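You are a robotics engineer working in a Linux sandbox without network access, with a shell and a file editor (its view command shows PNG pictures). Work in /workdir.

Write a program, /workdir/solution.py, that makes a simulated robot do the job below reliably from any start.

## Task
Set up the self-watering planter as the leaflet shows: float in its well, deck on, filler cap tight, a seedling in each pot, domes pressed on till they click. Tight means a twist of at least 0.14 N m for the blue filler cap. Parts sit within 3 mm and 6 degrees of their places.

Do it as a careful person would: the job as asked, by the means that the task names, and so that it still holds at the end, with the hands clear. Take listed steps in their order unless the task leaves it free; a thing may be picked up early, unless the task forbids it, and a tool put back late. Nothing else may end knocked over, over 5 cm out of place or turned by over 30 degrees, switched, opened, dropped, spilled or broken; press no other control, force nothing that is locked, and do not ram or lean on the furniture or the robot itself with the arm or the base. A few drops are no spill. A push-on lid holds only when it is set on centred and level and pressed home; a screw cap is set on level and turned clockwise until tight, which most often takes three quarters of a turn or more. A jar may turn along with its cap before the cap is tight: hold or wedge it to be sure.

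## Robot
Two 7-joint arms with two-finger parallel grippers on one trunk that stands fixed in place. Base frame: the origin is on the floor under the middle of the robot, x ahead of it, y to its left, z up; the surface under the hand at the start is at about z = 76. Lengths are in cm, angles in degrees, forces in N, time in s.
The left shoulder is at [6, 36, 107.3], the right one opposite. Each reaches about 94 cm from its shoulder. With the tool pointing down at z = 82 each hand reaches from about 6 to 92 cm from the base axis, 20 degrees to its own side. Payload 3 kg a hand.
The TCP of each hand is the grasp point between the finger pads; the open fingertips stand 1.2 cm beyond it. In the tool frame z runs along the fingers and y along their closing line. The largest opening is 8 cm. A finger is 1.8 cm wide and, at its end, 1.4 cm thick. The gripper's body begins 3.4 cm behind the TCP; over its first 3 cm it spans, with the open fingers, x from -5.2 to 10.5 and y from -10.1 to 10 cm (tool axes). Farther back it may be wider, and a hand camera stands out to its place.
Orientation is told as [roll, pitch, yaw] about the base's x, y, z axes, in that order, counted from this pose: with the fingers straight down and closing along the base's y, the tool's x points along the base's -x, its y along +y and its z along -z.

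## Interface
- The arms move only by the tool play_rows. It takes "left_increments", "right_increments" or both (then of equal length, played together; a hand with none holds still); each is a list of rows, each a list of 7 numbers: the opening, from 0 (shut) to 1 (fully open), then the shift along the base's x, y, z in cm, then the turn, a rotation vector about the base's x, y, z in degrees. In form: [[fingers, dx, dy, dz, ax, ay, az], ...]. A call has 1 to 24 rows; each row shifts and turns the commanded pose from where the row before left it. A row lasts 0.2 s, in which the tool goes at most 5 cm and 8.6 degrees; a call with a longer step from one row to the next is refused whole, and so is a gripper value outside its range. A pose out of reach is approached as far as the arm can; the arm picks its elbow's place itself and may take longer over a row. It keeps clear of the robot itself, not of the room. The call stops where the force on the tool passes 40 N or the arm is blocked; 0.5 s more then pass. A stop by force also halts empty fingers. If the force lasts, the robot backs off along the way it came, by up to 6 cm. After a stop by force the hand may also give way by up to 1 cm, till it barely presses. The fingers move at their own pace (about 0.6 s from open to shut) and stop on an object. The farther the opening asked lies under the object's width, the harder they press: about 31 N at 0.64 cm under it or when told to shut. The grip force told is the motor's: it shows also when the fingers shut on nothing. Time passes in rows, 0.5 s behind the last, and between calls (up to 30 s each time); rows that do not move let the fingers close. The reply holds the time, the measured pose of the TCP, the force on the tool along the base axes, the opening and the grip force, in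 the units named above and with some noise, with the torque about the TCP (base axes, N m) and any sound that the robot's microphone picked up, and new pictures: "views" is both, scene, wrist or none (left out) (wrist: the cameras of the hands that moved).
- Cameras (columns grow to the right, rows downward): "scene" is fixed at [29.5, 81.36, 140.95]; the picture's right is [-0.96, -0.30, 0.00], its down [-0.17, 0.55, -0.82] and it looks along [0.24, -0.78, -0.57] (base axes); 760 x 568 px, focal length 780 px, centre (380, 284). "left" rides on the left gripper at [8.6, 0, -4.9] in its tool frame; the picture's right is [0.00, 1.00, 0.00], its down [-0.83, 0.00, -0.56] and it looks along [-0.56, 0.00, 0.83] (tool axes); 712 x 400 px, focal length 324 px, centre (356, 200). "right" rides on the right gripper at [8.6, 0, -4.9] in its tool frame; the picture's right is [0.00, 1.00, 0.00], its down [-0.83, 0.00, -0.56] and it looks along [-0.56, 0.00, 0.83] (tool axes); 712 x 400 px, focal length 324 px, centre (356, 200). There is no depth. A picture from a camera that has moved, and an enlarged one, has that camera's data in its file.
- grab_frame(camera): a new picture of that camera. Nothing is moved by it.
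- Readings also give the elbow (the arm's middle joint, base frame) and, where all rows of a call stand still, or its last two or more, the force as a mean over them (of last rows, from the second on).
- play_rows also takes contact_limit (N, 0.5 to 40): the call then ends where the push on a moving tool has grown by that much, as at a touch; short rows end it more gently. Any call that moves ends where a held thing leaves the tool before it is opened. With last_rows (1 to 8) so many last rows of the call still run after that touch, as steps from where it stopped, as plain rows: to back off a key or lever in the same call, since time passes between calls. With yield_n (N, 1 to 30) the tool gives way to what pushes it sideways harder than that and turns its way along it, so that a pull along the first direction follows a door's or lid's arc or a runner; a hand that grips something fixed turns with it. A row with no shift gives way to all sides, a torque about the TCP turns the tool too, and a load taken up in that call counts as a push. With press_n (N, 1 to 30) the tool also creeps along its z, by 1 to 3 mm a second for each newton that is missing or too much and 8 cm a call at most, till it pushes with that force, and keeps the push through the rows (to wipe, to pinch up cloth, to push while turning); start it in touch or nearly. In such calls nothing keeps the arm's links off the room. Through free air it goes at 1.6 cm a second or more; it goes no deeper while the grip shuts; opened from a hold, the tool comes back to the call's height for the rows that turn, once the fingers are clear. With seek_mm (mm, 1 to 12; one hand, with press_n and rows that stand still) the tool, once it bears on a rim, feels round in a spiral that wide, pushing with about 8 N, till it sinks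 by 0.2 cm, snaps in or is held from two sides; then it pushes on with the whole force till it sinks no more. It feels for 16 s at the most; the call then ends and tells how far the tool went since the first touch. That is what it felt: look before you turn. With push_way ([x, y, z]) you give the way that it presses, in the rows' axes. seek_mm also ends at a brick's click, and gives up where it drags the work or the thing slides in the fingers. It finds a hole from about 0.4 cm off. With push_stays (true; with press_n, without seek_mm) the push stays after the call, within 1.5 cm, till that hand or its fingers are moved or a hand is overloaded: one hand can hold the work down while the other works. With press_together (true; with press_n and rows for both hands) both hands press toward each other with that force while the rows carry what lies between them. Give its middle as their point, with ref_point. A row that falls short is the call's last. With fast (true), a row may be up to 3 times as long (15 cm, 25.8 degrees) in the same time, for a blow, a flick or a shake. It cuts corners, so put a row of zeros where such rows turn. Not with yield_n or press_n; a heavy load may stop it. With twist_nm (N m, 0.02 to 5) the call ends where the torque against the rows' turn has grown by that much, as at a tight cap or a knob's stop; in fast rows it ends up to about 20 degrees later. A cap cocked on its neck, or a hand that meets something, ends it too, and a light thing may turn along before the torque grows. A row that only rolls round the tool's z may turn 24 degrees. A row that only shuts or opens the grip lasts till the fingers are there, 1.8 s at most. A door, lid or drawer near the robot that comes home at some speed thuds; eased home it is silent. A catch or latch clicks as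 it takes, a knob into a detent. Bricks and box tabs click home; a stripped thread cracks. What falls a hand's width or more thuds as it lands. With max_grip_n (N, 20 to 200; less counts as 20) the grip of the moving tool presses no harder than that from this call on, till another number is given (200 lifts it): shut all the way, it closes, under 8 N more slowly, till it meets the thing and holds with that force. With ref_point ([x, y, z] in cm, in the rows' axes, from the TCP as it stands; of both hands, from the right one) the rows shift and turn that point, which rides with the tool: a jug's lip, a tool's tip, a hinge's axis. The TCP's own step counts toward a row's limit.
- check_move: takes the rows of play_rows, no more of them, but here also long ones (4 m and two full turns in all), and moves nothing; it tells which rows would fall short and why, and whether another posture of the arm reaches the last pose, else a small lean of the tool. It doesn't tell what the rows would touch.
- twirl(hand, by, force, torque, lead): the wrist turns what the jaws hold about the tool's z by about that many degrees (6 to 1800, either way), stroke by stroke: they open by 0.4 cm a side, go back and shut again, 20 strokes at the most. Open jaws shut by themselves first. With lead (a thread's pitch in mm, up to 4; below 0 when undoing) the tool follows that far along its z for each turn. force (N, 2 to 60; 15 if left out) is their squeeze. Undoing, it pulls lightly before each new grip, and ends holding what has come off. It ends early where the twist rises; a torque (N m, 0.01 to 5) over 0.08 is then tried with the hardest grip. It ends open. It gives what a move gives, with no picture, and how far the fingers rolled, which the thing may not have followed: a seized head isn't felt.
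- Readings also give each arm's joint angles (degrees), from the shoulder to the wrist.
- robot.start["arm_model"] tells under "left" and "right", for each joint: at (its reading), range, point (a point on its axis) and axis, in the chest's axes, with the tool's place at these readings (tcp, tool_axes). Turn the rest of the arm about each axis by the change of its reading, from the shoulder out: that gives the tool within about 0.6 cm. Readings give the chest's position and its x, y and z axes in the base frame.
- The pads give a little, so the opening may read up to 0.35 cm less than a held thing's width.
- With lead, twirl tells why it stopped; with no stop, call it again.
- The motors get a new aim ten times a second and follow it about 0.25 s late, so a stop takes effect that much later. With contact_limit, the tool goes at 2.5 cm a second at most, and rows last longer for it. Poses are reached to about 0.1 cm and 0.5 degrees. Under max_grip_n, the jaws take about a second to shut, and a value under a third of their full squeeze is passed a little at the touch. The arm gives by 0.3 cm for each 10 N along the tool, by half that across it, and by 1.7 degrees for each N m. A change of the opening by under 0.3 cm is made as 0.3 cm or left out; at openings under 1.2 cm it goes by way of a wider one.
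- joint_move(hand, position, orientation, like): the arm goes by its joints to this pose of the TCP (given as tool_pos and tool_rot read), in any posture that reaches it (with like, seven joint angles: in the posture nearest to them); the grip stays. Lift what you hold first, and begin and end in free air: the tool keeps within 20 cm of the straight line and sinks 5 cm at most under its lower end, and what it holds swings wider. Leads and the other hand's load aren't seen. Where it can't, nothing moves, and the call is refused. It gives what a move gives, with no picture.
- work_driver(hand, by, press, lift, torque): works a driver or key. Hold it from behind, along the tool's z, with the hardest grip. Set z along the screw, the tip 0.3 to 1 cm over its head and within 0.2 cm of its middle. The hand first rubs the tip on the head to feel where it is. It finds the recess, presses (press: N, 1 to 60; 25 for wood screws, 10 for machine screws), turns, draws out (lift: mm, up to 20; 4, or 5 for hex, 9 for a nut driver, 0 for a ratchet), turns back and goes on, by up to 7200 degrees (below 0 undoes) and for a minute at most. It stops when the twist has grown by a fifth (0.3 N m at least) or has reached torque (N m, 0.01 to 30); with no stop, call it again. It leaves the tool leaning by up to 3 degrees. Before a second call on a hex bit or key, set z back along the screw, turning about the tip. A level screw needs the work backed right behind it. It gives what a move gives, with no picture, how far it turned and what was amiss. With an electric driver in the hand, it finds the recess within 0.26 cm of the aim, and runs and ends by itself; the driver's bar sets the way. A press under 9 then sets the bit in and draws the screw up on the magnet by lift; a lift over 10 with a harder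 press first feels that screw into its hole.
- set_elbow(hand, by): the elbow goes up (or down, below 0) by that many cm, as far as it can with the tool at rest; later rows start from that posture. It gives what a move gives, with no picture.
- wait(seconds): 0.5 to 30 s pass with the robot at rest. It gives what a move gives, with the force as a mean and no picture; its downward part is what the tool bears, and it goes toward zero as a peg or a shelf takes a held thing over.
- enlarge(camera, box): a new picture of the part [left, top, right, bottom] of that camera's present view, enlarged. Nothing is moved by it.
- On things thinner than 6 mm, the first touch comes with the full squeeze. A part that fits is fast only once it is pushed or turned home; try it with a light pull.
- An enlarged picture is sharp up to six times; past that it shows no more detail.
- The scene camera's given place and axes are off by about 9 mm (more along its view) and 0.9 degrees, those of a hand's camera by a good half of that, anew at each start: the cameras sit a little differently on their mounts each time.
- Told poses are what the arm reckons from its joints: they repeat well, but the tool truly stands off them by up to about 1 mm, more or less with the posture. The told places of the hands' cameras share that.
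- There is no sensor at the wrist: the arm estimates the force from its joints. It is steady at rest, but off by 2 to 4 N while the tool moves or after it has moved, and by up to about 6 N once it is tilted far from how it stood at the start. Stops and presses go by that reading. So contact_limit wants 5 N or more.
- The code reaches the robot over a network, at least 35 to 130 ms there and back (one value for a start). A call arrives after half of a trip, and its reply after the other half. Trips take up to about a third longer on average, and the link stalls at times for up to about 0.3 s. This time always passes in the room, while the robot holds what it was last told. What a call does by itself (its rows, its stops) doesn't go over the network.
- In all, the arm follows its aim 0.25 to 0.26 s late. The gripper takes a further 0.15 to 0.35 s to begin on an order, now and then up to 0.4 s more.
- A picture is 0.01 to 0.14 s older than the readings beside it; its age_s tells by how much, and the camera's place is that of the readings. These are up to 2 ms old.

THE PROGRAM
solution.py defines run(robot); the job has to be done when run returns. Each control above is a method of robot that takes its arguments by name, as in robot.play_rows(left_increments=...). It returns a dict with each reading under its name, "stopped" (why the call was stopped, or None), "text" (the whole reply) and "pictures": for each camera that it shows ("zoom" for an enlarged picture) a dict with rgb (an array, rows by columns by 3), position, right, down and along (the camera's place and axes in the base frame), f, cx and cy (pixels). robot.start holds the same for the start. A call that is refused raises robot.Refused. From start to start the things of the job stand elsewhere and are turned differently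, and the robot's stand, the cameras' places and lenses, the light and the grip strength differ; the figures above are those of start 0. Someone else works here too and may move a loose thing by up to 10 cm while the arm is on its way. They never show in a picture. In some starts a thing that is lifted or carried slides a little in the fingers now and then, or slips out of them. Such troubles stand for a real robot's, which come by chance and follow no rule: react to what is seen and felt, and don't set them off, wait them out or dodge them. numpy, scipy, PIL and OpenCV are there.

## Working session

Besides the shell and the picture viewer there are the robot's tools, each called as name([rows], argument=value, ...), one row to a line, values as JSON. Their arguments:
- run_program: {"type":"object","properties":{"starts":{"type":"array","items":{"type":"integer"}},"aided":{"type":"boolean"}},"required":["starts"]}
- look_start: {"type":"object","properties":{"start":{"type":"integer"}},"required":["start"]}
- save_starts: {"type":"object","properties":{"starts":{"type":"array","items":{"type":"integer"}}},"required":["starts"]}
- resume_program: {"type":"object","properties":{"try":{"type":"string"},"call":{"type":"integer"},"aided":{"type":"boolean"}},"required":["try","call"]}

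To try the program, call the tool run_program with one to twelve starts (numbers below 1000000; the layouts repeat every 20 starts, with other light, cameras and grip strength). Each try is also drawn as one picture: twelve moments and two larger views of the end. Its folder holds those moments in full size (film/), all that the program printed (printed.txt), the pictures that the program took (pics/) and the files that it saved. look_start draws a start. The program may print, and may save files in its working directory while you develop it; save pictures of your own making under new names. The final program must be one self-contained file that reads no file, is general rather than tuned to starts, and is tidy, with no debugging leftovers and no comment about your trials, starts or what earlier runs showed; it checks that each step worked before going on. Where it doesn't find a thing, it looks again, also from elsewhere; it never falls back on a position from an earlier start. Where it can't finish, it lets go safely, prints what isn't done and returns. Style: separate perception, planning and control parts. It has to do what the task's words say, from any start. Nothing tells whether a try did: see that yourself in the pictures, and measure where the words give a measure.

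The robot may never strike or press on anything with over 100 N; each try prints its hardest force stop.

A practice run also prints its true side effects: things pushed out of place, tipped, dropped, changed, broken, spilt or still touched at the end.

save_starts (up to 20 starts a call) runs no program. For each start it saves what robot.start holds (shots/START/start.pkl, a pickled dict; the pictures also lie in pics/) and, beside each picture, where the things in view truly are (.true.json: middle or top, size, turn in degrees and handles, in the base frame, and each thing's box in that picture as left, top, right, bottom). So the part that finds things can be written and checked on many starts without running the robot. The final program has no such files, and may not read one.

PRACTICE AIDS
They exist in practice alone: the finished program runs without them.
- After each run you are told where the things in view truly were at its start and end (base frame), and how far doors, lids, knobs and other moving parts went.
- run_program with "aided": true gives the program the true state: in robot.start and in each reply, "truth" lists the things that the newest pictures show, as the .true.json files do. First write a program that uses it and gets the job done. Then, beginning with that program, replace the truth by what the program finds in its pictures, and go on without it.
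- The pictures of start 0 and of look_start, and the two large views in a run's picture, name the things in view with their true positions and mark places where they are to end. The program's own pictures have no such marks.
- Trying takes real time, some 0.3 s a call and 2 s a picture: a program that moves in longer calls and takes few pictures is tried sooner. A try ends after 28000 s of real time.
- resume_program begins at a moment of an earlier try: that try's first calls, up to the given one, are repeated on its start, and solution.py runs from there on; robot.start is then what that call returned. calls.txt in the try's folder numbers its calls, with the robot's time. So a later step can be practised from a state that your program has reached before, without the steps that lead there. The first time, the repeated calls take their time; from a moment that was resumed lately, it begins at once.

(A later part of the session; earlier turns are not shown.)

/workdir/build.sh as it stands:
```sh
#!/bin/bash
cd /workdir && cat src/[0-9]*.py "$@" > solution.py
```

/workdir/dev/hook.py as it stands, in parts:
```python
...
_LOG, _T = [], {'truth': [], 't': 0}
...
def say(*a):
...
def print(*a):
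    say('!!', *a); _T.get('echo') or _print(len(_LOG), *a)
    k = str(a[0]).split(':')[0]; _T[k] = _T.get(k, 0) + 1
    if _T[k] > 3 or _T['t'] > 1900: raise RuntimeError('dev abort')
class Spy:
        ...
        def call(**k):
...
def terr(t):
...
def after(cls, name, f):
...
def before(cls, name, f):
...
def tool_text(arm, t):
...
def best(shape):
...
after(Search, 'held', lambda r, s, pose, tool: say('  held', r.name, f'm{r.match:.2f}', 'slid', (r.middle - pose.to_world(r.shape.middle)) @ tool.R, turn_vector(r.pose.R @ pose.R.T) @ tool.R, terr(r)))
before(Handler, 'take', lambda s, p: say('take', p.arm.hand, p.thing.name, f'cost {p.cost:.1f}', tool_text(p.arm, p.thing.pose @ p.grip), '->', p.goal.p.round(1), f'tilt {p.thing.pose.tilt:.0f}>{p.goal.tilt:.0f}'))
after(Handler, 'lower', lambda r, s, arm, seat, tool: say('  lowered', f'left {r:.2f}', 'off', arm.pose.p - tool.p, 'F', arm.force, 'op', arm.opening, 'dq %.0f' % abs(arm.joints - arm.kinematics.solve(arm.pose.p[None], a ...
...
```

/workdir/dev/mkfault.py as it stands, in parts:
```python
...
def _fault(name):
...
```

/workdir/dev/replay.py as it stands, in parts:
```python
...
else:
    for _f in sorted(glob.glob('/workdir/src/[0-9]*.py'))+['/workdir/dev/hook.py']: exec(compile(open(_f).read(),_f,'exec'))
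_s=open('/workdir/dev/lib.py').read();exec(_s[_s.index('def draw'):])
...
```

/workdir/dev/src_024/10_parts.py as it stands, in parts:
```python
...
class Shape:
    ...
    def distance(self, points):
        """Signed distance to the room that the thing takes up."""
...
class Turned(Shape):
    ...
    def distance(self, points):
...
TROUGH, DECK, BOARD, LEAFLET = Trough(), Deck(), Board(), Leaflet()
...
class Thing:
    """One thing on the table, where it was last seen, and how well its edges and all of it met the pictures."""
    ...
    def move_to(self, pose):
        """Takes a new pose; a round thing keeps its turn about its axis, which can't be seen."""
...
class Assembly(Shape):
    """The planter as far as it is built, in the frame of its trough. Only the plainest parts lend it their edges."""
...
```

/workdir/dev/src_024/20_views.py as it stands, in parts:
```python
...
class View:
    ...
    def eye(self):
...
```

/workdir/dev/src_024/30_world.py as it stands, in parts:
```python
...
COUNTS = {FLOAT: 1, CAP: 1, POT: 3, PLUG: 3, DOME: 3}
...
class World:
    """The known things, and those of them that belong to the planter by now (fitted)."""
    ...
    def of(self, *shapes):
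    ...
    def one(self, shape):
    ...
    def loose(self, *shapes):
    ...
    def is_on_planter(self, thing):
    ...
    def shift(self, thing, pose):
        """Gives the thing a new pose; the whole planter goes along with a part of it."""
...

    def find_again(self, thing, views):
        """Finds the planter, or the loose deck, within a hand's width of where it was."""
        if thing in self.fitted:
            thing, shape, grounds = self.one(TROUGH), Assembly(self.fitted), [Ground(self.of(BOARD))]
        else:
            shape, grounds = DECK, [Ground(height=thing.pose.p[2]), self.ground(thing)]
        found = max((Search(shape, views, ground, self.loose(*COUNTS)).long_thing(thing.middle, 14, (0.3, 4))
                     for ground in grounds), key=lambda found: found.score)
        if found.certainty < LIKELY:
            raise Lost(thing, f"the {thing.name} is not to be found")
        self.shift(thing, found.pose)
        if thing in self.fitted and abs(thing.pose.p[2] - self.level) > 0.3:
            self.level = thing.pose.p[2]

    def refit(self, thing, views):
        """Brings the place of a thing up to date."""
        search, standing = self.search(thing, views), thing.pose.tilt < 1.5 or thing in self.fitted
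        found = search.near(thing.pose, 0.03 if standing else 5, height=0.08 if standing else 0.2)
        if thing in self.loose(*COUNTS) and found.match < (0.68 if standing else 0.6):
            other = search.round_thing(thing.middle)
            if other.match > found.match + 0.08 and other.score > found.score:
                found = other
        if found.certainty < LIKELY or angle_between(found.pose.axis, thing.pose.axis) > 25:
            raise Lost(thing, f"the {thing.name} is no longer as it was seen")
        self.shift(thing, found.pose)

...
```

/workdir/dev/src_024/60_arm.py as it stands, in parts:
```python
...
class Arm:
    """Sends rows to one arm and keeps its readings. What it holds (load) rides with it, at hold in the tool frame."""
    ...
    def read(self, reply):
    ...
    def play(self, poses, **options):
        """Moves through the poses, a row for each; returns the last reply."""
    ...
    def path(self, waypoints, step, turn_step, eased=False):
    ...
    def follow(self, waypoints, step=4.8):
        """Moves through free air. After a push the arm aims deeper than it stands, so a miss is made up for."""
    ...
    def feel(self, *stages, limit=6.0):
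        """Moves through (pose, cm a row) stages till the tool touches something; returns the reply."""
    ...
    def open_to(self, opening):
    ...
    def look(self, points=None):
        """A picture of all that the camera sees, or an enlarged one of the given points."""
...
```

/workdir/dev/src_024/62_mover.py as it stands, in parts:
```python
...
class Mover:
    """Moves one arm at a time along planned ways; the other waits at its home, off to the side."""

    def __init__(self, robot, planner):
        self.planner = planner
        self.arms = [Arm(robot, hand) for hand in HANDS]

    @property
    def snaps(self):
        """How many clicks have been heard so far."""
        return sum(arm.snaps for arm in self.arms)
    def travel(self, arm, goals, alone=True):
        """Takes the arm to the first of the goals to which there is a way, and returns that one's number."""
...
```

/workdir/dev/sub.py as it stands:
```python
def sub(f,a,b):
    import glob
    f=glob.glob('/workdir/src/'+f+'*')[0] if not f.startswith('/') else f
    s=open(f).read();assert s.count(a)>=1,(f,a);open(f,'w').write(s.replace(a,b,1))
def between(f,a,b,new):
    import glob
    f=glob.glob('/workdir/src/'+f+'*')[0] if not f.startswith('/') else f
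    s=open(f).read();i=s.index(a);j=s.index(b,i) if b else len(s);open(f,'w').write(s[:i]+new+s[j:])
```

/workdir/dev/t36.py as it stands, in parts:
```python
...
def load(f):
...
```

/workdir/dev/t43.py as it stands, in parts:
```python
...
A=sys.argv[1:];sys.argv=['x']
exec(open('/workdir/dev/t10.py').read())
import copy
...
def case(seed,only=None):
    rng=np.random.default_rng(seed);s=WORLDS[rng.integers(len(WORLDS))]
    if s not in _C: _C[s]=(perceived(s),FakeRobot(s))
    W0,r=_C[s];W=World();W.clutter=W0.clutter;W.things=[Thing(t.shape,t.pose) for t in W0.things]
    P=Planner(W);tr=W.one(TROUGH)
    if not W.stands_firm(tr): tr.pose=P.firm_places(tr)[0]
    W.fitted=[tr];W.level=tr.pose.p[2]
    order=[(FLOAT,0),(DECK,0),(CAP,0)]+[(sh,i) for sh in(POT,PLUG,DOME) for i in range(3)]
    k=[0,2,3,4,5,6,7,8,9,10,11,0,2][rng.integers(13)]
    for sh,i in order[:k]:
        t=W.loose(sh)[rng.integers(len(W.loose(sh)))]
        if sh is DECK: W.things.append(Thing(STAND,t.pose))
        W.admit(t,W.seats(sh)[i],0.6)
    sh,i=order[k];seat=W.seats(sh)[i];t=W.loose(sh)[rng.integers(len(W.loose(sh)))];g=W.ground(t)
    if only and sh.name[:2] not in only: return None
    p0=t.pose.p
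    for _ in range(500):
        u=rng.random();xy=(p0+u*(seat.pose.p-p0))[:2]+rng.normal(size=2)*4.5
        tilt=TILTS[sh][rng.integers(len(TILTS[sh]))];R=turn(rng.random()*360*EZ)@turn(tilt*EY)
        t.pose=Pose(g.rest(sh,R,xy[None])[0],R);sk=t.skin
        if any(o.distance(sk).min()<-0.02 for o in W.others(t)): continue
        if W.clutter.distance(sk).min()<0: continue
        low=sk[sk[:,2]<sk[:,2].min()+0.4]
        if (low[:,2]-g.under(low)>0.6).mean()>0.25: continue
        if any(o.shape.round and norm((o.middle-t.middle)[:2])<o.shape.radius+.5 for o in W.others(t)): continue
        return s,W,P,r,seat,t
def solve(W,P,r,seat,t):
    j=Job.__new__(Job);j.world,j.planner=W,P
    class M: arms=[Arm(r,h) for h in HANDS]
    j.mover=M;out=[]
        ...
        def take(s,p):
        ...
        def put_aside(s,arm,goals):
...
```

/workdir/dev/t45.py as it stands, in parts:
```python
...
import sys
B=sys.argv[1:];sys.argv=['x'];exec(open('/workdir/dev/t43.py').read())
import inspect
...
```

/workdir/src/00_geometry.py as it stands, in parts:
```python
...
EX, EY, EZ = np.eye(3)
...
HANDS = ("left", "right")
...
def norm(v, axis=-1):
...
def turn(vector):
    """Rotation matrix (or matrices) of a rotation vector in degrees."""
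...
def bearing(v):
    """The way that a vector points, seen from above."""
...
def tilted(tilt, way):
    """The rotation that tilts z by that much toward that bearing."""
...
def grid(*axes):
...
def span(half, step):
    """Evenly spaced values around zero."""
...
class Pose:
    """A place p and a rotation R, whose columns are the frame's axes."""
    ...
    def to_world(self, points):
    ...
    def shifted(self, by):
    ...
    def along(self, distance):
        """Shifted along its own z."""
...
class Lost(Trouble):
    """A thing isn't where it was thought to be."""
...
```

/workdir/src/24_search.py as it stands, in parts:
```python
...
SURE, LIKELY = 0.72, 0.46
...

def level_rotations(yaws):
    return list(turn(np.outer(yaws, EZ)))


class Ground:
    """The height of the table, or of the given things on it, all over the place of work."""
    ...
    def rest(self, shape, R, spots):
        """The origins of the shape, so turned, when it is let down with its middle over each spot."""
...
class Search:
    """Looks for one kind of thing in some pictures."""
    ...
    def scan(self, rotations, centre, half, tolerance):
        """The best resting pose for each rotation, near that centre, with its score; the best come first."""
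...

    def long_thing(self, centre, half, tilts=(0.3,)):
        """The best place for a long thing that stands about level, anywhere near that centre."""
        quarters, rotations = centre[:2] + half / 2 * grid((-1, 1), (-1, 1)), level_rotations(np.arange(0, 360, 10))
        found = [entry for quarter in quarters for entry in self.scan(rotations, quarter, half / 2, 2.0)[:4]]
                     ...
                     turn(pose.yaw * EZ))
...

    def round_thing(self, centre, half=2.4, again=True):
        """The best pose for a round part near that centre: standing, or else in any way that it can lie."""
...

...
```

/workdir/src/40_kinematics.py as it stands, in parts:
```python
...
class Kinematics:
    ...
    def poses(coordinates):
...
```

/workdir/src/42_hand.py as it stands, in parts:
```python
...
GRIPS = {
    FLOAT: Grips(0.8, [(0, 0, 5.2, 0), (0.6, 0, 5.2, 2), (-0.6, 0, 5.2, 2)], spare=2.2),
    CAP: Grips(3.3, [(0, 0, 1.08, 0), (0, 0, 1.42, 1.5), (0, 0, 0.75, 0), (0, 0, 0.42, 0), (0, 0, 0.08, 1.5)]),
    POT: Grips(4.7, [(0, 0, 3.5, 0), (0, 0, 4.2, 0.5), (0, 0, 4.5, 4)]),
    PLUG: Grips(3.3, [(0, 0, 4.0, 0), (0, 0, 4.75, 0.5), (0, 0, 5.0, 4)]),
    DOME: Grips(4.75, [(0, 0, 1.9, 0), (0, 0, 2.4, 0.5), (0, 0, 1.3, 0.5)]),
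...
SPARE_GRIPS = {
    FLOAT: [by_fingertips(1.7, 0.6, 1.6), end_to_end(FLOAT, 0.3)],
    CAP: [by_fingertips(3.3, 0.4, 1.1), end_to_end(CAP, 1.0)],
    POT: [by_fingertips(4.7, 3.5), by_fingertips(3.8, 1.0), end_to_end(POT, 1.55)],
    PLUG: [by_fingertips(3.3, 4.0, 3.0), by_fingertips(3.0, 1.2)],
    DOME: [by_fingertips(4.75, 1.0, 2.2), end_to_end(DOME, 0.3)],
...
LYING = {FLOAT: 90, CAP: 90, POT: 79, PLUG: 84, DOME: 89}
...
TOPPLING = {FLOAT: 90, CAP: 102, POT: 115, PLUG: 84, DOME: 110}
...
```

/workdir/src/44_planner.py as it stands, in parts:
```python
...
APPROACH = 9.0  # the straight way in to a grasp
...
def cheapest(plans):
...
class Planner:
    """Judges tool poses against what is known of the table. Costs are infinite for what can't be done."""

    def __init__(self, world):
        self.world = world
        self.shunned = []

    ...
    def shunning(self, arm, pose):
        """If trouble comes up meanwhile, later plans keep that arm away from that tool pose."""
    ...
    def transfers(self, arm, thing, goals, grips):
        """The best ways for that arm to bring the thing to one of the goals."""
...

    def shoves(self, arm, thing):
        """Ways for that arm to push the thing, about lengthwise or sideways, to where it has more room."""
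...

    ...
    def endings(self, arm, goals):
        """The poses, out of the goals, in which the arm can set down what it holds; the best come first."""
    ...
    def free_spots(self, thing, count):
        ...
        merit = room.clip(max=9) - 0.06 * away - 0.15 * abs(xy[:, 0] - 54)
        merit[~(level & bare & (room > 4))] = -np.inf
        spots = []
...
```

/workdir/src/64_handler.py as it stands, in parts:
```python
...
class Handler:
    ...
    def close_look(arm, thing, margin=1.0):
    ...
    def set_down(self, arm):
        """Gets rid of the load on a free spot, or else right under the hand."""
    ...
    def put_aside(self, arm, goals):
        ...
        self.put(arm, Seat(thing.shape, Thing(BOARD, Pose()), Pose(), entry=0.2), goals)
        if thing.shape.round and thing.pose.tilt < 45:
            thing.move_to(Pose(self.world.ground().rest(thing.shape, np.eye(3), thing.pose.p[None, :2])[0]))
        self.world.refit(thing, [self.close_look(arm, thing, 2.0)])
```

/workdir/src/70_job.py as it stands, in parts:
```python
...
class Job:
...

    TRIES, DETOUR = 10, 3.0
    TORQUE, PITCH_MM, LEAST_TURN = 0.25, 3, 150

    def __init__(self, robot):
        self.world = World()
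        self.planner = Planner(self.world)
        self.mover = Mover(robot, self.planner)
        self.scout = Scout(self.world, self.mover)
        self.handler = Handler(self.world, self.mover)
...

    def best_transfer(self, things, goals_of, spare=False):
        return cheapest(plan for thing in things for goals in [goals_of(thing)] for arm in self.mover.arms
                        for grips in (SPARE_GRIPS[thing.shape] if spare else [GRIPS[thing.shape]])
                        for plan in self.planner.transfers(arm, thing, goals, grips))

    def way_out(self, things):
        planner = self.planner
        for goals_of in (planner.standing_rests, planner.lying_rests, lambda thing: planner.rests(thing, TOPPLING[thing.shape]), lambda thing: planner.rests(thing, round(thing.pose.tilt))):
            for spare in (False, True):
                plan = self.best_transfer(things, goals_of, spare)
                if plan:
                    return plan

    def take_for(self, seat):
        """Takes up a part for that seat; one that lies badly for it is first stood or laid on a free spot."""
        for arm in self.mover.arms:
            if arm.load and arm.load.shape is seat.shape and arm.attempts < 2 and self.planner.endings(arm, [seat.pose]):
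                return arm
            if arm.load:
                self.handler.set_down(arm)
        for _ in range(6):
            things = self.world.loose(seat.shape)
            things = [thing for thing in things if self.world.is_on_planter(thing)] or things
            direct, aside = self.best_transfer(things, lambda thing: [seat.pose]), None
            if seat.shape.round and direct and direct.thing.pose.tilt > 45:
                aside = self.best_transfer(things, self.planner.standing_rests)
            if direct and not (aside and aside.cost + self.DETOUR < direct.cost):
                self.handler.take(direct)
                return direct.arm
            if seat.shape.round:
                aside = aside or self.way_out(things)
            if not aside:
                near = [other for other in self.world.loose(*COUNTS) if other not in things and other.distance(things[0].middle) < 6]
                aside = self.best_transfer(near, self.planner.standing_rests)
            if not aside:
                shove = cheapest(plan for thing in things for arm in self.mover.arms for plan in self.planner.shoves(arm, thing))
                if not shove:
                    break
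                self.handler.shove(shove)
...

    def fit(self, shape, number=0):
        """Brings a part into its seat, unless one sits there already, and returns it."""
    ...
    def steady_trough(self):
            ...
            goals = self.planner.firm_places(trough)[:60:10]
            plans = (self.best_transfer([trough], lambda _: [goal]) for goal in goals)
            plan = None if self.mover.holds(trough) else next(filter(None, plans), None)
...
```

```bash
cd /workdir && grep ONPL dev/mc0.txt | cut -c1-200; cat dev/mkfault.py; for r in 019_start1:300 020_start7:205 024_start29:298 024_start35:300; do d=${r%:*}; n=${r#*:}; echo "## $d"; awk -v n=$n '$2>=n-8 && $2<=n+16' runs/$d/trace.txt | cut -c1-230 | grep -v "planter \["; done
```

```text
ok   2 w15 pot t79 [58.7 -6.3 85. ] ONPLANTER [(0.0, 'deck'), (0.1, 'trough')] cl26 | 79>16 l8[y67 l39>y0 l24] ; 0>0 r3[y0 l0>y-45 l0] 4s
ok   6 w7 seedling t84 [53.4 22.2 84.9] ONPLANTER [(0.0, 'pot'), (0.4, 'deck')] cl25 | 84>0 l7[y-61 l44>y-180 l40] ; 0>0 l4[y0 l0>y-45 l0] 3s
ok   10 w14 filler cap t90 [ 51.7 -16.9  84.4] ONPLANTER [(0.0, 'deck'), (0.6, 'trough')] cl17 | 90>0 l11[y-131 l40>y-180 l50] 3s
ok   32 w16 pot t0 [68.9  4.2 84.8] ONPLANTER [(0.0, 'deck'), (0.0, 'trough')] cl20 | 0>0 l3[y0 l0>y-114 l0] 2s
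ok   36 w6 pot t79 [48.5 -5.2 85.1] ONPLANTER [(0.0, 'deck'), (0.2, 'trough')] cl26 | 79>0 l7[y-176 l49>y-60 l30] ; 0>0 l4[y0 l0>y0 l0] 4s
ok   91 w14 pot t0 [47.9 -7.  84.8] ONPLANTER [(0.0, 'deck'), (0.0, 'trough')] cl23 | 0>0 r3[y0 l0>y-99 l0] 2s
ok   94 w1 pot t79 [49.5 -9.6 85. ] ONPLANTER [(0.0, 'trough'), (0.1, 'deck')] cl26 | 79>0 r9[y189 l50>y45 l30] ; 0>0 r3[y-0 l0>y45 l0] 4s
ok   129 w10 pot t0 [ 68.2 -12.4  84.9] ONPLANTER [(0.0, 'deck'), (0.0, 'trough')] cl20 | 0>0 r3[y0 l0>y46 l0] 2s
ok   168 w6 pot t79 [46.1  1.3 85.1] ONPLANTER [(0.0, 'deck'), (0.2, 'trough')] cl29 | 79>0 l7[y43 l50>y-45 l30] ; 0>0 l4[y0 l0>y-45 l0] 4s
ok   241 w7 pot t79 [52.6 22.1 85. ] ONPLANTER [(0.0, 'deck'), (0.3, 'trough')] cl26 | 79>0 l7[y0 l32>y-195 l50] ; 0>0 l4[y0 l0>y0 l0] 3s
ok   251 w2 seedling t0 [68.5 12.  86.2] ONPLANTER [(0.0, 'deck'), (0.0, 'trough')] cl12 | 0>0 l3[y15 l0>y8 l0] 2s
ok   260 w17 filler cap t180 [ 53.6 -12.3  83.7] ONPLANTER [(0.0, 'deck'), (0.0, 'trough')] cl20 | 180>90 r27[y127 l50>y-55 l42] ; 90>90 r6[y-50 l10>y-0 l10] ; 90>0 l14[y-180 l50>y30 l40] 8s
ok   273 w3 pot t0 [57.8  0.2 84.9] ONPLANTER [(0.0, 'deck'), (0.0, 'trough')] cl12 | 0>0 r3[y0 l0>y14 l0] 2s
ok   291 w1 pot t79 [49.   1.6 85.1] ONPLANTER [(0.0, 'deck'), (0.2, 'trough')] cl30 | 79>16 l8[y21 l49>y0 l14] ; 0>0 r3[y0 l0>y-0 l0] 5s
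ok   339 w1 pot t0 [ 53.5 -11.7  85. ] ONPLANTER [(0.0, 'deck'), (0.0, 'trough')] cl22 | 0>0 r3[y0 l0>y-43 l0] 2s
ok   352 w5 pot t79 [57.7 10.1 85.1] ONPLANTER [(0.0, 'deck'), (0.1, 'trough')] cl26 | 79>16 l8[y-38 l41>y-31 l25] ; 0>0 l3[y0 l0>y45 l0] 5s
ok   374 w14 filler cap t0 [ 51.7 -11.2  83.5] ONPLANTER [(0.0, 'deck'), (0.6, 'trough')] cl20 | 0>0 r2[y0 l10>y50 l10] 2s
"mkfault.py START:fault,fault ... -> dev/fault.py"
import sys,pickle
T={}
for a in sys.argv[1:]:
    s,f=a.split(':');st=pickle.load(open(f'/workdir/shots/{s}/start.pkl','rb'));T[tuple(st['left_tool_pos'])]=f.split(',')
open('/workdir/dev/fault.py','w').write('''
_FT=%r
_FAULTS=[]
def _init(r, job, robot):
    _FAULTS[:] = next((f for p, f in _FT.items() if norm(np.array(p) - robot.start['left_tool_pos']) < .3), []); say('faults', _FAULTS)
after(Job, '__init__', _init)
def _fault(name):
    if name in _FAULTS:
        _FAULTS.remove(name); say('FAULT', name); return True
_lower = Handler.lower
def lower(s, arm, seat, tool):
    if seat.shape is DOME and seat.base.shape is POT and len(s.world.loose(DOME)) == 1 and _fault('domeoff'): tool = tool.shifted(np.array([.3, .1, 0]))
    return _lower(s, arm, seat, tool)
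Handler.lower = lower
_press = Arm.press
def press(s, force, *a, **k):
    if not k and 'nopress' in _FAULTS:
        if force == 30: _fault('nopress')
        return
    return _press(s, force, *a, **k)
Arm.press = press
def _moved(w, t, d, yaw=0):
    w.shift(t, Pose(t.pose.p + np.array([*d, 0]), turn(yaw * EZ) @ t.pose.R))
def _step(job, name, *a, **k):
    w = job.world
    if name == 'put the float in its well' and _fault('float'): _moved(w, w.one(FLOAT), (-5, 3))
    if name == 'put the float in its well' and _fault('trough0'): _moved(w, w.one(TROUGH), (-4, 5), 12)
    if name == 'put the deck on' and _fault('deck'): _moved(w, w.one(DECK), (-1, -6), 10)
    if name == 'screw the filler cap tight' and _fault('trough1'): _moved(w, w.one(TROUGH), (3, -6), -10)
    if name == 'screw the filler cap tight' and _fault('cap'): _moved(w, w.one(CAP), (-7, -2))
    if name == 'put pot 3 in' and _fault('pot'): _moved(w, w.loose(POT)[0], (-6, 6))
    if name == 'put seedling 2 in' and _fault('trough2'): _moved(w, w.one(TROUGH), (-1, 6.4), 3)
    if name == 'put seedling 3 in' and _fault('plug'): _moved(w, w.loose(PLUG)[0], (-2, 2))
    if name == 'press dome 2 on' and _fault('trough3'): _moved(w, w.one(TROUGH), (2.5, 1), 0)
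    if name == 'press dome 3 on' and _fault('dome'): _moved(w, w.loose(DOME)[0], (-8, -4))
before(Job, 'attempt', _step)
''' % T)
## 019_start1
  497 292   refit seedling 1 s0.67 m0.69 n9 [54.77  9.24 80.35] t0  err[-0.03 -0.06 -0.05] tilt 0.0/0
  497 292   refit seedling 2 s0.75 m0.76 n2 [54.77  9.26 80.36] t0  err[-0.03 -0.04 -0.04] tilt 0.0/0
  508 299    play_rows {} stopped in row 7 (left hand): the held thing left the tool; the commanded pose is now the measured one [54.81, 9.25, 85.57] [1.2, -1.0, 0.7]
  510 300 !! To put seedling 2 in: the seedling slipped out of the fingers.
  518 309   seen_in seedling False [(0.06, 0.09, [-0.04, 0.03, 0.01], 0.1), (0.21, 0.4, [-0.27, -0.15, -0.16], 5.4)]
  518 309   seen_in seedling False [(0.08, 0.13, [0.0, 0.03, 0.03], 0.1), (0.09, 0.15, [-0.28, 0.13, 0.06], 1.3)]
  518 309   parts seedling [([49.3, 9.0, 80.3], 0.78, 0), ([54.8, 9.1, 80.3], 0.76, 0)] doubt 0
  518 309 take left seedling cost 5.9 [54.8  9.1 82. ] y15 l[-0.  0.] -> [51.3 -7.8 80.3] tilt 0>0
  526 313   refit seedling 1 s0.68 m0.69 n9 [54.83  9.16 80.34] t0  err[ 0.03 -0.04 -0.06] tilt 0.0/0
  531 316   refit seedling 1 s0.68 m0.70 n9 [54.81  9.15 80.36] t0  err[ 0.01 -0.05 -0.04] tilt 0.0/0
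  531 316   refit seedling 2 s0.74 m0.76 n2 [54.81  9.16 80.37] t0  err[ 0.01 -0.04 -0.03] tilt 0.0/0
## 020_start7
  375 204    play_rows {} heard: thud / stopped in row 7 (left hand): the held thing left the tool; the commanded pose is now the measured one [47.82, 33.68, 92.45] [0.5, 0.5, 2.2]
  377 205 !! To put pot 1 in: the pot slipped out of the fingers.
  389 214   seen_in pot False [(0.15, 0.2, [-0.03, 0.08, -0.02], 0.3), (0.19, 0.26, [-0.1, 1.01, -0.39], 11.8)]
  389 214   seen_in pot False [(0.12, 0.15, [0.03, 0.08, 0.06], 0.3), (0.16, 0.21, [0.5, -0.35, 0.39], 6.7)]
  389 214   seen_in pot False [(0.1, 0.12, [-0.02, 0.09, 0.03], 0.3), (0.16, 0.21, [0.78, -0.12, 0.19], 7.2)]
  389 214   parts pot [([56.5, 36.2, 79.0], 0.82, 0), ([63.7, 36.2, 79.0], 0.82, 0), ([44.2, 38.4, 78.0], 0.7, 77)] doubt 0
  389 214 take left pot cost 3.2 [56.5 36.2 81.5] y-45 l[-0.  0.] -> [51.5 18.7 79.9] tilt 0>0
  396 218   refit pot 1 s0.76 m0.77 n2 [56.57 36.15 79.01] t0  err[-0.03 -0.05 -0.09] tilt 0.0/0
  401 221   refit pot 1 s0.79 m0.80 n2 [56.55 36.17 79.04] t0  err[-0.05 -0.03 -0.06] tilt 0.0/0
  401 221   refit pot 2 s0.82 m0.83 n2 [56.56 36.16 79.04] t0  err[-0.04 -0.04 -0.06] tilt 0.0/0
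## 024_start29
  480 290   refit pot 1 s0.81 m0.82 n2 [68.75 26.2  79.08] t0  err[-0.05  0.   -0.02] tilt 0.0/0
  480 290   refit pot 2 s0.83 m0.84 n2 [68.74 26.21 79.08] t0  err[-0.06  0.01 -0.02] tilt 0.0/0
  490 297    play_rows {} stopped in row 5 (left hand): the held thing left the tool; the commanded pose is now the measured one [68.76, 26.17, 84.72] [-0.5, -2.6, -0.5]
  492 298 !! To put pot 3 in: the pot slipped out of the fingers.
  501 307   seen_in pot False [(0.21, 0.21, [0.02, -0.05, 0.05], 0.1), (0.26, 0.27, [-0.42, -0.53, 0.35], 4.7)]
  501 307   parts pot [([68.8, 26.3, 79.0], 0.85, 0)] doubt 0
  501 307 take left pot cost 4.6 [68.8 26.3 81.5] y-0 l[0. 0.] -> [55.1 -5.5 79.9] tilt 0>0
  505 311   refit pot 1 s0.78 m0.77 n2 [68.73 26.34 79.06] t0  err[-0.07  0.04 -0.04] tilt 0.0/0
  510 314   refit pot 1 s0.80 m0.82 n2 [68.75 26.34 79.05] t0  err[-0.05  0.04 -0.05] tilt 0.0/0
  510 314   refit pot 2 s0.83 m0.83 n2 [68.74 26.34 79.06] t0  err[-0.06  0.04 -0.04] tilt 0.0/0
## 024_start35
  517 299    play_rows {} stopped in row 5 (left hand): the held thing left the tool; the commanded pose is now the measured one [73.55, 15.68, 92.37] [1.7, 1.6, 1.5]
  518 300 !! To put pot 3 in: the pot slipped out of the fingers.
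  527 309   seen_in pot False [(0.23, 0.23, [0.03, -0.05, 0.07], 0.2), (0.25, 0.26, [0.22, -0.14, 0.01], 0.8)]
  527 309   parts pot [([74.4, 23.7, 78.0], 0.81, 180)] doubt 0
  527 309 !! To put pot 3 in: no pot can be grasped.
```

```bash
cd /workdir && python - <<'EOF'
exec(open('/workdir/dev/sub.py').read())
sub('44','''    def __init__(self, world):
        self.world = world
''','''    DETOUR = 3.0  # the cost of standing a part up first

    def __init__(self, world, arms):
        self.world, self.arms = world, arms
''')
sub('44','''    def shoves(self''','''    def best_transfer(self, things, goals_of, spare=False):
        return cheapest(plan for thing in things for goals in [goals_of(thing)] for arm in self.arms
                        for grips in (SPARE_GRIPS[thing.shape] if spare else [GRIPS[thing.shape]])
                        for plan in self.transfers(arm, thing, goals, grips))

    def detour(self, things, direct):
        """A plan that leaves one of the round things better placed, if the direct plan is poor or there is none."""
        if not direct:
            return next(filter(None, self.ways_out(things)), None)
        plan = direct.thing.pose.tilt > 45 and self.best_transfer(things, self.standing_rests)
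        return plan if plan and plan.cost + self.DETOUR < direct.cost else None

    def ways_out(self, things):
        """The best plan of each kind, or None, for things that lie badly; the most helpful kinds come first."""
        upturned = [thing for thing in things if thing.pose.tilt > 120]
        neighbours = [other for other in self.world.loose(*COUNTS)
                      if other not in things and min(other.distance(thing.middle) for thing in things) < 6]
        for some, goals_of in ((things, self.standing_rests),
                               (things, self.lying_rests),
                               (upturned, lambda thing: self.rests(thing, TOPPLING[thing.shape])),
                               (upturned, lambda thing: self.rests(thing, round(thing.pose.tilt))),
                               (neighbours, self.standing_rests),
                               (neighbours, self.lying_rests)):
            yield self.best_transfer(some, goals_of) or self.best_transfer(some, goals_of, spare=True)
        yield cheapest(plan for thing in things for arm in self.arms for plan in self.shoves(arm, thing))

    def shoves(self''')
sub('44',"merit[~(level & bare & (room > 4))]","merit[~(level & bare & (room > 4) & (away > 3))]")
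sub('62','''    def __init__(self, robot, planner):
        self.planner = planner
        self.arms = [Arm(robot, hand) for hand in HANDS]
''','''    def __init__(self, arms, planner):
        self.arms, self.planner = arms, planner
''')
sub('70','''        self.world = World()
        self.planner = Planner(self.world)
        self.mover = Mover(robot, self.planner)
''','''        arms = [Arm(robot, hand) for hand in HANDS]
        self.world = World()
        self.planner = Planner(self.world, arms)
        self.mover = Mover(arms, self.planner)
''')
sub('70',"    TRIES, DETOUR = 10, 3.0\n","    TRIES = 10\n")
between('70','    def best_transfer','    def fit(','''    def take_for(self, seat):
        """Takes up a part for that seat; one that lies badly for it is first brought to a free spot."""
        for arm in self.mover.arms:
            if arm.load and arm.load.shape is seat.shape and arm.attempts < 2 and self.planner.endings(arm, [seat.pose]):
                return arm
            if arm.load:
                self.handler.set_down(arm)
        for _ in range(6):
            things = self.world.loose(seat.shape)
            things = [thing for thing in things if self.world.is_on_planter(thing)] or things
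            direct = self.planner.best_transfer(things, lambda thing: [seat.pose])
            detour = seat.shape.round and self.planner.detour(things, direct)
            if isinstance(detour, Shove):
                self.handler.shove(detour)
            elif detour:
                self.handler.take(detour)
                self.handler.put_aside(detour.arm, [detour.goal])
            elif direct:
                self.handler.take(direct)
                return direct.arm
            else:
                break
        raise Lost(things[0], f"no {seat.shape.name} can be grasped")

''')
sub('70',"plans = (self.best_transfer([trough]","plans = (self.planner.best_transfer([trough]")
sub('64','''        if thing.shape.round and thing.pose.tilt < 45:
            thing.move_to(Pose(self.world.ground().rest(thing.shape, np.eye(3), thing.pose.p[None, :2])[0]))
        self.world.refit(thing, [self.close_look(arm, thing, 2.0)])
''','''        if thing.shape.round and thing.pose.tilt < 120:
            R = tilted(LYING[thing.shape], bearing(thing.pose.axis)) if thing.pose.tilt > 45 else np.eye(3)
            spot = thing.middle if thing.pose.tilt > 45 else thing.pose.p
            thing.move_to(Pose(self.world.ground().rest(thing.shape, R, spot[None, :2])[0], R))
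        self.world.refit(thing, [self.close_look(arm, thing, 2.0)])

    def shove(self, plan):
        """Pushes a thing out of a tight place; where it then lies has to be seen anew."""
        arm, thing, tool = plan.arm, plan.thing, plan.tool
        arm.order = 0
        with self.planner.shunning(arm, tool):
            self.mover.travel(arm, [tool.along(-APPROACH)])
            if not arm.feel((tool, 0.4), limit=8)["stopped"]:
                arm.feel((tool.shifted(plan.shift), 0.4), limit=8)
                thing.pose = thing.pose.shifted(arm.pose.p - tool.p)
            arm.follow([arm.pose.along(-APPROACH)], 2.0)
        raise Lost(thing, f"the {thing.name} had to be pushed into the open")
''')
# deck in any roll
sub('24','''def level_rotations(yaws):
    return list(turn(np.outer(yaws, EZ)))
''','''def yawed(yaws, roll=0.0):
    return list(turn(np.outer(yaws, EZ)) @ turn(roll * EX))
''')
between('24','    def long_thing','    def round_thing','''    def long_thing(self, centre, half, tilts=(0.3,), roll=0.0):
        """The best place for a long thing, level but for that roll about its length, anywhere near that centre."""
        quarters, rotations = centre[:2] + half / 2 * grid((-1, 1), (-1, 1)), yawed(np.arange(0, 360, 10), roll)
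        found = [entry for quarter in quarters for entry in self.scan(rotations, quarter, half / 2, 2.0)[:4]]
        for count, yaws, reach, tolerance in ((16, span(7.5, 2.5), 2.4, 0.6), (4, span(2, 1), 0.9, 0.3)):
            found = [self.scan(yawed(pose.yaw + yaws, roll), pose.to_world(self.shape.middle), reach, tolerance)[0]
                     for _, pose in found[:count]]
            found.sort(key=lambda entry: -entry[0])
        pose = self.best([pose for _, pose in found[:3]], *tilts).pose
        variants = [Pose(R=turn(180 * EZ)), Pose(), Pose(0.45 * EY), Pose(-0.45 * EY)]
        R = yawed([pose.yaw], roll)[0]
        resting = Pose(self.ground.rest(self.shape, R, pose.to_world(self.shape.middle)[None, :2])[0], R)
        return self.best([start @ variant for start in (pose, resting) for variant in variants], max(tilts))

''')
sub('42',"level_rotations(","yawed(")
between('30','    def find_again','    def refit(self','''    def find_again(self, thing, views):
        """Finds the planter, or the loose deck, within a hand's width of where it was. A fallen deck may lean."""
        if thing in self.fitted:
            thing, shape, rests = self.one(TROUGH), Assembly(self.fitted), [(Ground(self.of(BOARD)), 0)]
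        else:
            shape, ground = DECK, self.ground(thing)
            rests = [(Ground(height=thing.pose.p[2]), 0), *((ground, roll) for roll in sorted(span(80, 20), key=abs))]
        found = Thing(shape, thing.pose)
        for ground, roll in rests:
            if roll == 0 or found.certainty < 0.6:
                search = Search(shape, views, ground, self.loose(*COUNTS))
                other = search.long_thing(thing.middle, 14, (0.3, 4) if roll == 0 else (10,), roll)
                found = max(found, other, key=lambda found: found.score)
        if found.certainty < LIKELY:
            raise Lost(thing, f"the {thing.name} is not to be found")
        self.shift(thing, found.pose)
        if thing in self.fitted and abs(thing.pose.p[2] - self.level) > 0.3:
            self.level = thing.pose.p[2]

''')
sub('/workdir/dev/t43.py',"P=Planner(W);tr","P=Planner(W,[Arm(r,h) for h in HANDS]);tr")
sub('/workdir/dev/t43.py',"    class M: arms=[Arm(r,h) for h in HANDS]","    class M: arms=P.arms")
sub('/workdir/dev/t10.py',"P=Planner(W)","P=Planner(W,arms)")
EOF
grep -n level_rotations src/*.py dev/hook.py; python dev/t43.py @35,139,101,235,11 ; python dev/t36.py dev/fa_022_start2_133.pkl dev/fa_022_start18_246.pkl
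```

```text
ok   35 w2 pot t180 [52.  33.4 78. ] [(11.8, 'seedling'), (20.1, 'trough')] cl22 | 180>115 w3.8 c7 ; 79>16 c7 ; 0>0 c3 8s
ok   139 w7 seedling t84 [58.2 32.8 78.8] [(2.4, 'seedling'), (5.8, 'seedling')] cl24 | 84>84 c8 ; 84>12 w3.3 c15 ; 0>0 c3 5s
ok   101 w5 filler cap t180 [69.  -7.3 77.8] [(0.5, 'dome'), (1.1, 'dome')] cl15 | 0>0 dome c2 ; 180>180 c7 ; 180>102 c17 ; 90>28 c16 ; 0>0 c2 38s
ok   235 w12 seedling t84 [58.4  4.9 77.6] [(0.9, 'trough'), (3.7, 'pot')] cl29 | shove [-5. 22.  0.] c-13 ; 84>0 c9 ; 0>0 c2 8s
ok   11 w3 filler cap t180 [ 70.5 -23.7  77.7] [(5.0, 'dome'), (6.0, 'dome')] cl9 | 180>102 c74 ; 90>28 w3.3 c16 ; 0>0 c2 10s
dev/fa_022_start2_133.pkl ok [-0.12  0.05  0.1 ] 0.0 [(0.72, 0.75, np.float64(0.2)), (0.72, 0.75, np.float64(0.2)), (0.72, 0.75, np.float64(0.2)), (0.72, 0.75, np.float64(0.2)), (0.72, 0.75, np.float64(0.2))] 4s
dev/fa_022_start18_246.pkl ok [-0.04  0.07  0.08] -0.1 [(0.86, 0.85, np.float64(0.1)), (0.86, 0.85, np.float64(0.1)), (0.86, 0.85, np.float64(0.1)), (0.86, 0.85, np.float64(0.1)), (0.86, 0.85, np.float64(0.1))] 3s
```

```bash
cd /workdir && python - <<'EOF'
exec(open('/workdir/dev/sub.py').read())
between('44','    def detour(self','    def ways_out','''    def detour(self, things, direct):
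        """A plan that leaves one of the round things better placed, if the direct plan is poor or there is none."""
        if direct:
            plan = direct.thing.pose.tilt > 45 and self.best_transfer(things, self.standing_rests)
            return plan if plan and plan.cost + self.DETOUR < direct.cost else None
        risky = []
        for plan in filter(None, self.ways_out(things)):
            if plan.cost < self.RISKY:
                return plan
            risky.append(plan)
        return cheapest(risky)

''')
sub('44',"    DETOUR = 3.0  # the cost of standing a part up first\n","    DETOUR = 3.0  # the cost of standing a part up first\n    RISKY = 40.0  # plans that cost more are a last resort\n")
sub('44',"            yield self.best_transfer(some, goals_of) or self.best_transfer(some, goals_of, spare=True)\n","            yield self.best_transfer(some, goals_of)\n            yield self.best_transfer(some, goals_of, spare=True)\n")
sub('/workdir/dev/mkfault.py',"before(Job, 'attempt', _step)","""before(Job, 'attempt', _step)
_follow = Arm.follow
def follow(s, way, step=4.8):
    "drop/NAME/number/share/lean"
    if s.load and step == 4.8 and norm((way[-1].p - s.pose.p)[:2]) > 5:
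        for f in _FAULTS:
            k = f.split('/')
            if k[0] == 'drop' and k[1] in s.load.name and sum(t.shape is s.load.shape for t in _T['job'].world.fitted) == int(k[2]):
                _fault(f); poses = s.path(way, step, 8.3, eased=True)
                far = np.array([norm((p.p - s.pose.p)[:2]) for p in poses]); n = max(1, int(np.argmax(far >= float(k[3]) * far[-1])))
                if float(k[4]):
                    s.play(poses[:n + 1]); p = s.pose.shifted(4 * EZ); _follow(s, [p @ Pose(R=turn(float(k[4]) * EY))])
                    load, s.load = s.load, None; s.open_to(8)
                else:
                    s.play(poses[:n + 1]); load, s.load = s.load, None; s.order = min(s.opening + 2.2, 8) if load.shape is not DECK else 4.4; s.play([s.pose] * 3)
                s.call('wait', seconds=1.5); s.look(); say('dropped', load.middle, terr(load))
                raise Lost(load, f'the {load.name} was dropped on purpose')
    return _follow(s, way, step)
Arm.follow = follow
after(Job, '__init__', lambda r, j, robot: _T.update(job=j))""")
sub('/workdir/dev/hook.py',"before(Handler, 'take'","before(Handler, 'shove', lambda s, p: say('take shove', p.arm.hand, p.thing.name, f'cost {p.cost:.1f}', tool_text(p.arm, p.tool), p.shift))\nbefore(Handler, 'take'")
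sub('/workdir/dev/hook.py',"f'cost {p.cost:.1f}', tool_text(p.arm, p.thing.pose @ p.grip)","f'w{p.grips.width} cost {p.cost:.1f}', tool_text(p.arm, p.thing.pose @ p.grip)")
sub('/workdir/dev/hook.py',"_T[k] > 3 or _T['t'] > 1900","_T[k] > 4 or _T['t'] > 2400")
EOF
python dev/t43.py @11,337,328; ls shots
```

```text
ok   11 w3 filler cap t180 [ 70.5 -23.7  77.7] [(5.0, 'dome'), (6.0, 'dome')] cl9 | 180>180 c7 ; 180>102 c17 ; 90>0 c16 20s
FAIL 337 w5 float t90 [79.3 -8.9 76.8] [(3.1, 'dome'), (5.8, 'deck')] cl6 | 0>0 dome c3 ; shove [-1. -4.  0.] c35 9s
ok   328 w5 filler cap t180 [70.5 -0.7 77.8] [(2.7, 'dome'), (3.9, 'trough')] cl14 | 0>0 dome c2 ; 180>102 w3.3 c46 ; 90>90 c4 ; 90>28 c10 ; 0>0 c2 34s
0
1
10
11
12
13
14
15
16
17
18
19
2
3
4
5
6
7
8
9
```

```bash
cd /workdir && python - <<'EOF'
import pickle
for r,s in(('024_start34',14),('024_start27',7),('024_start46',6)):
    print(pickle.load(open(f'runs/{r}/log.pkl','rb'))[0]['left_tool_pos'],pickle.load(open(f'shots/{s}/start.pkl','rb'))['left_tool_pos'])
EOF
python dev/mkfault.py 0:drop/float/0/0.6/0,drop/cap/0/0.3/-55,drop/seedling/2/0.7/0 \
 1:drop/deck/0/0.3/0,drop/pot/2/0.3/-55,drop/dome/1/0.5/0 \
 3:drop/deck/0/0.55/0,drop/seedling/1/0.85/0 \
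 5:drop/float/0/0.97/0,drop/pot/1/0.8/0 \
 8:drop/deck/0/0.8/0,drop/cap/0/0.6/0,drop/dome/2/0.8/0 \
 10:drop/float/0/0.2/0,drop/seedling/0/0.3/0,drop/seedling/2/0.95/0 \
 11:drop/cap/0/0.9/0,drop/pot/2/0.6/50,drop/dome/0/0.3/-50 \
 15:drop/pot/0/0.5/-60,drop/seedling/2/0.55/0,drop/dome/2/0.95/0 && ./build.sh dev/hook.py dev/fault.py && python -c "import ast;ast.parse(open('solution.py').read())"; python -m pyflakes solution.py 2>/dev/null | head
```

```text
[64.28, 23.53, 103.85] [48.97, 20.33, 110.3]
[44.81, 32.01, 109.78] [44.75, 30.51, 108.22]
[54.12, 18.82, 111.76] [54.24, 11.7, 107.3]
```

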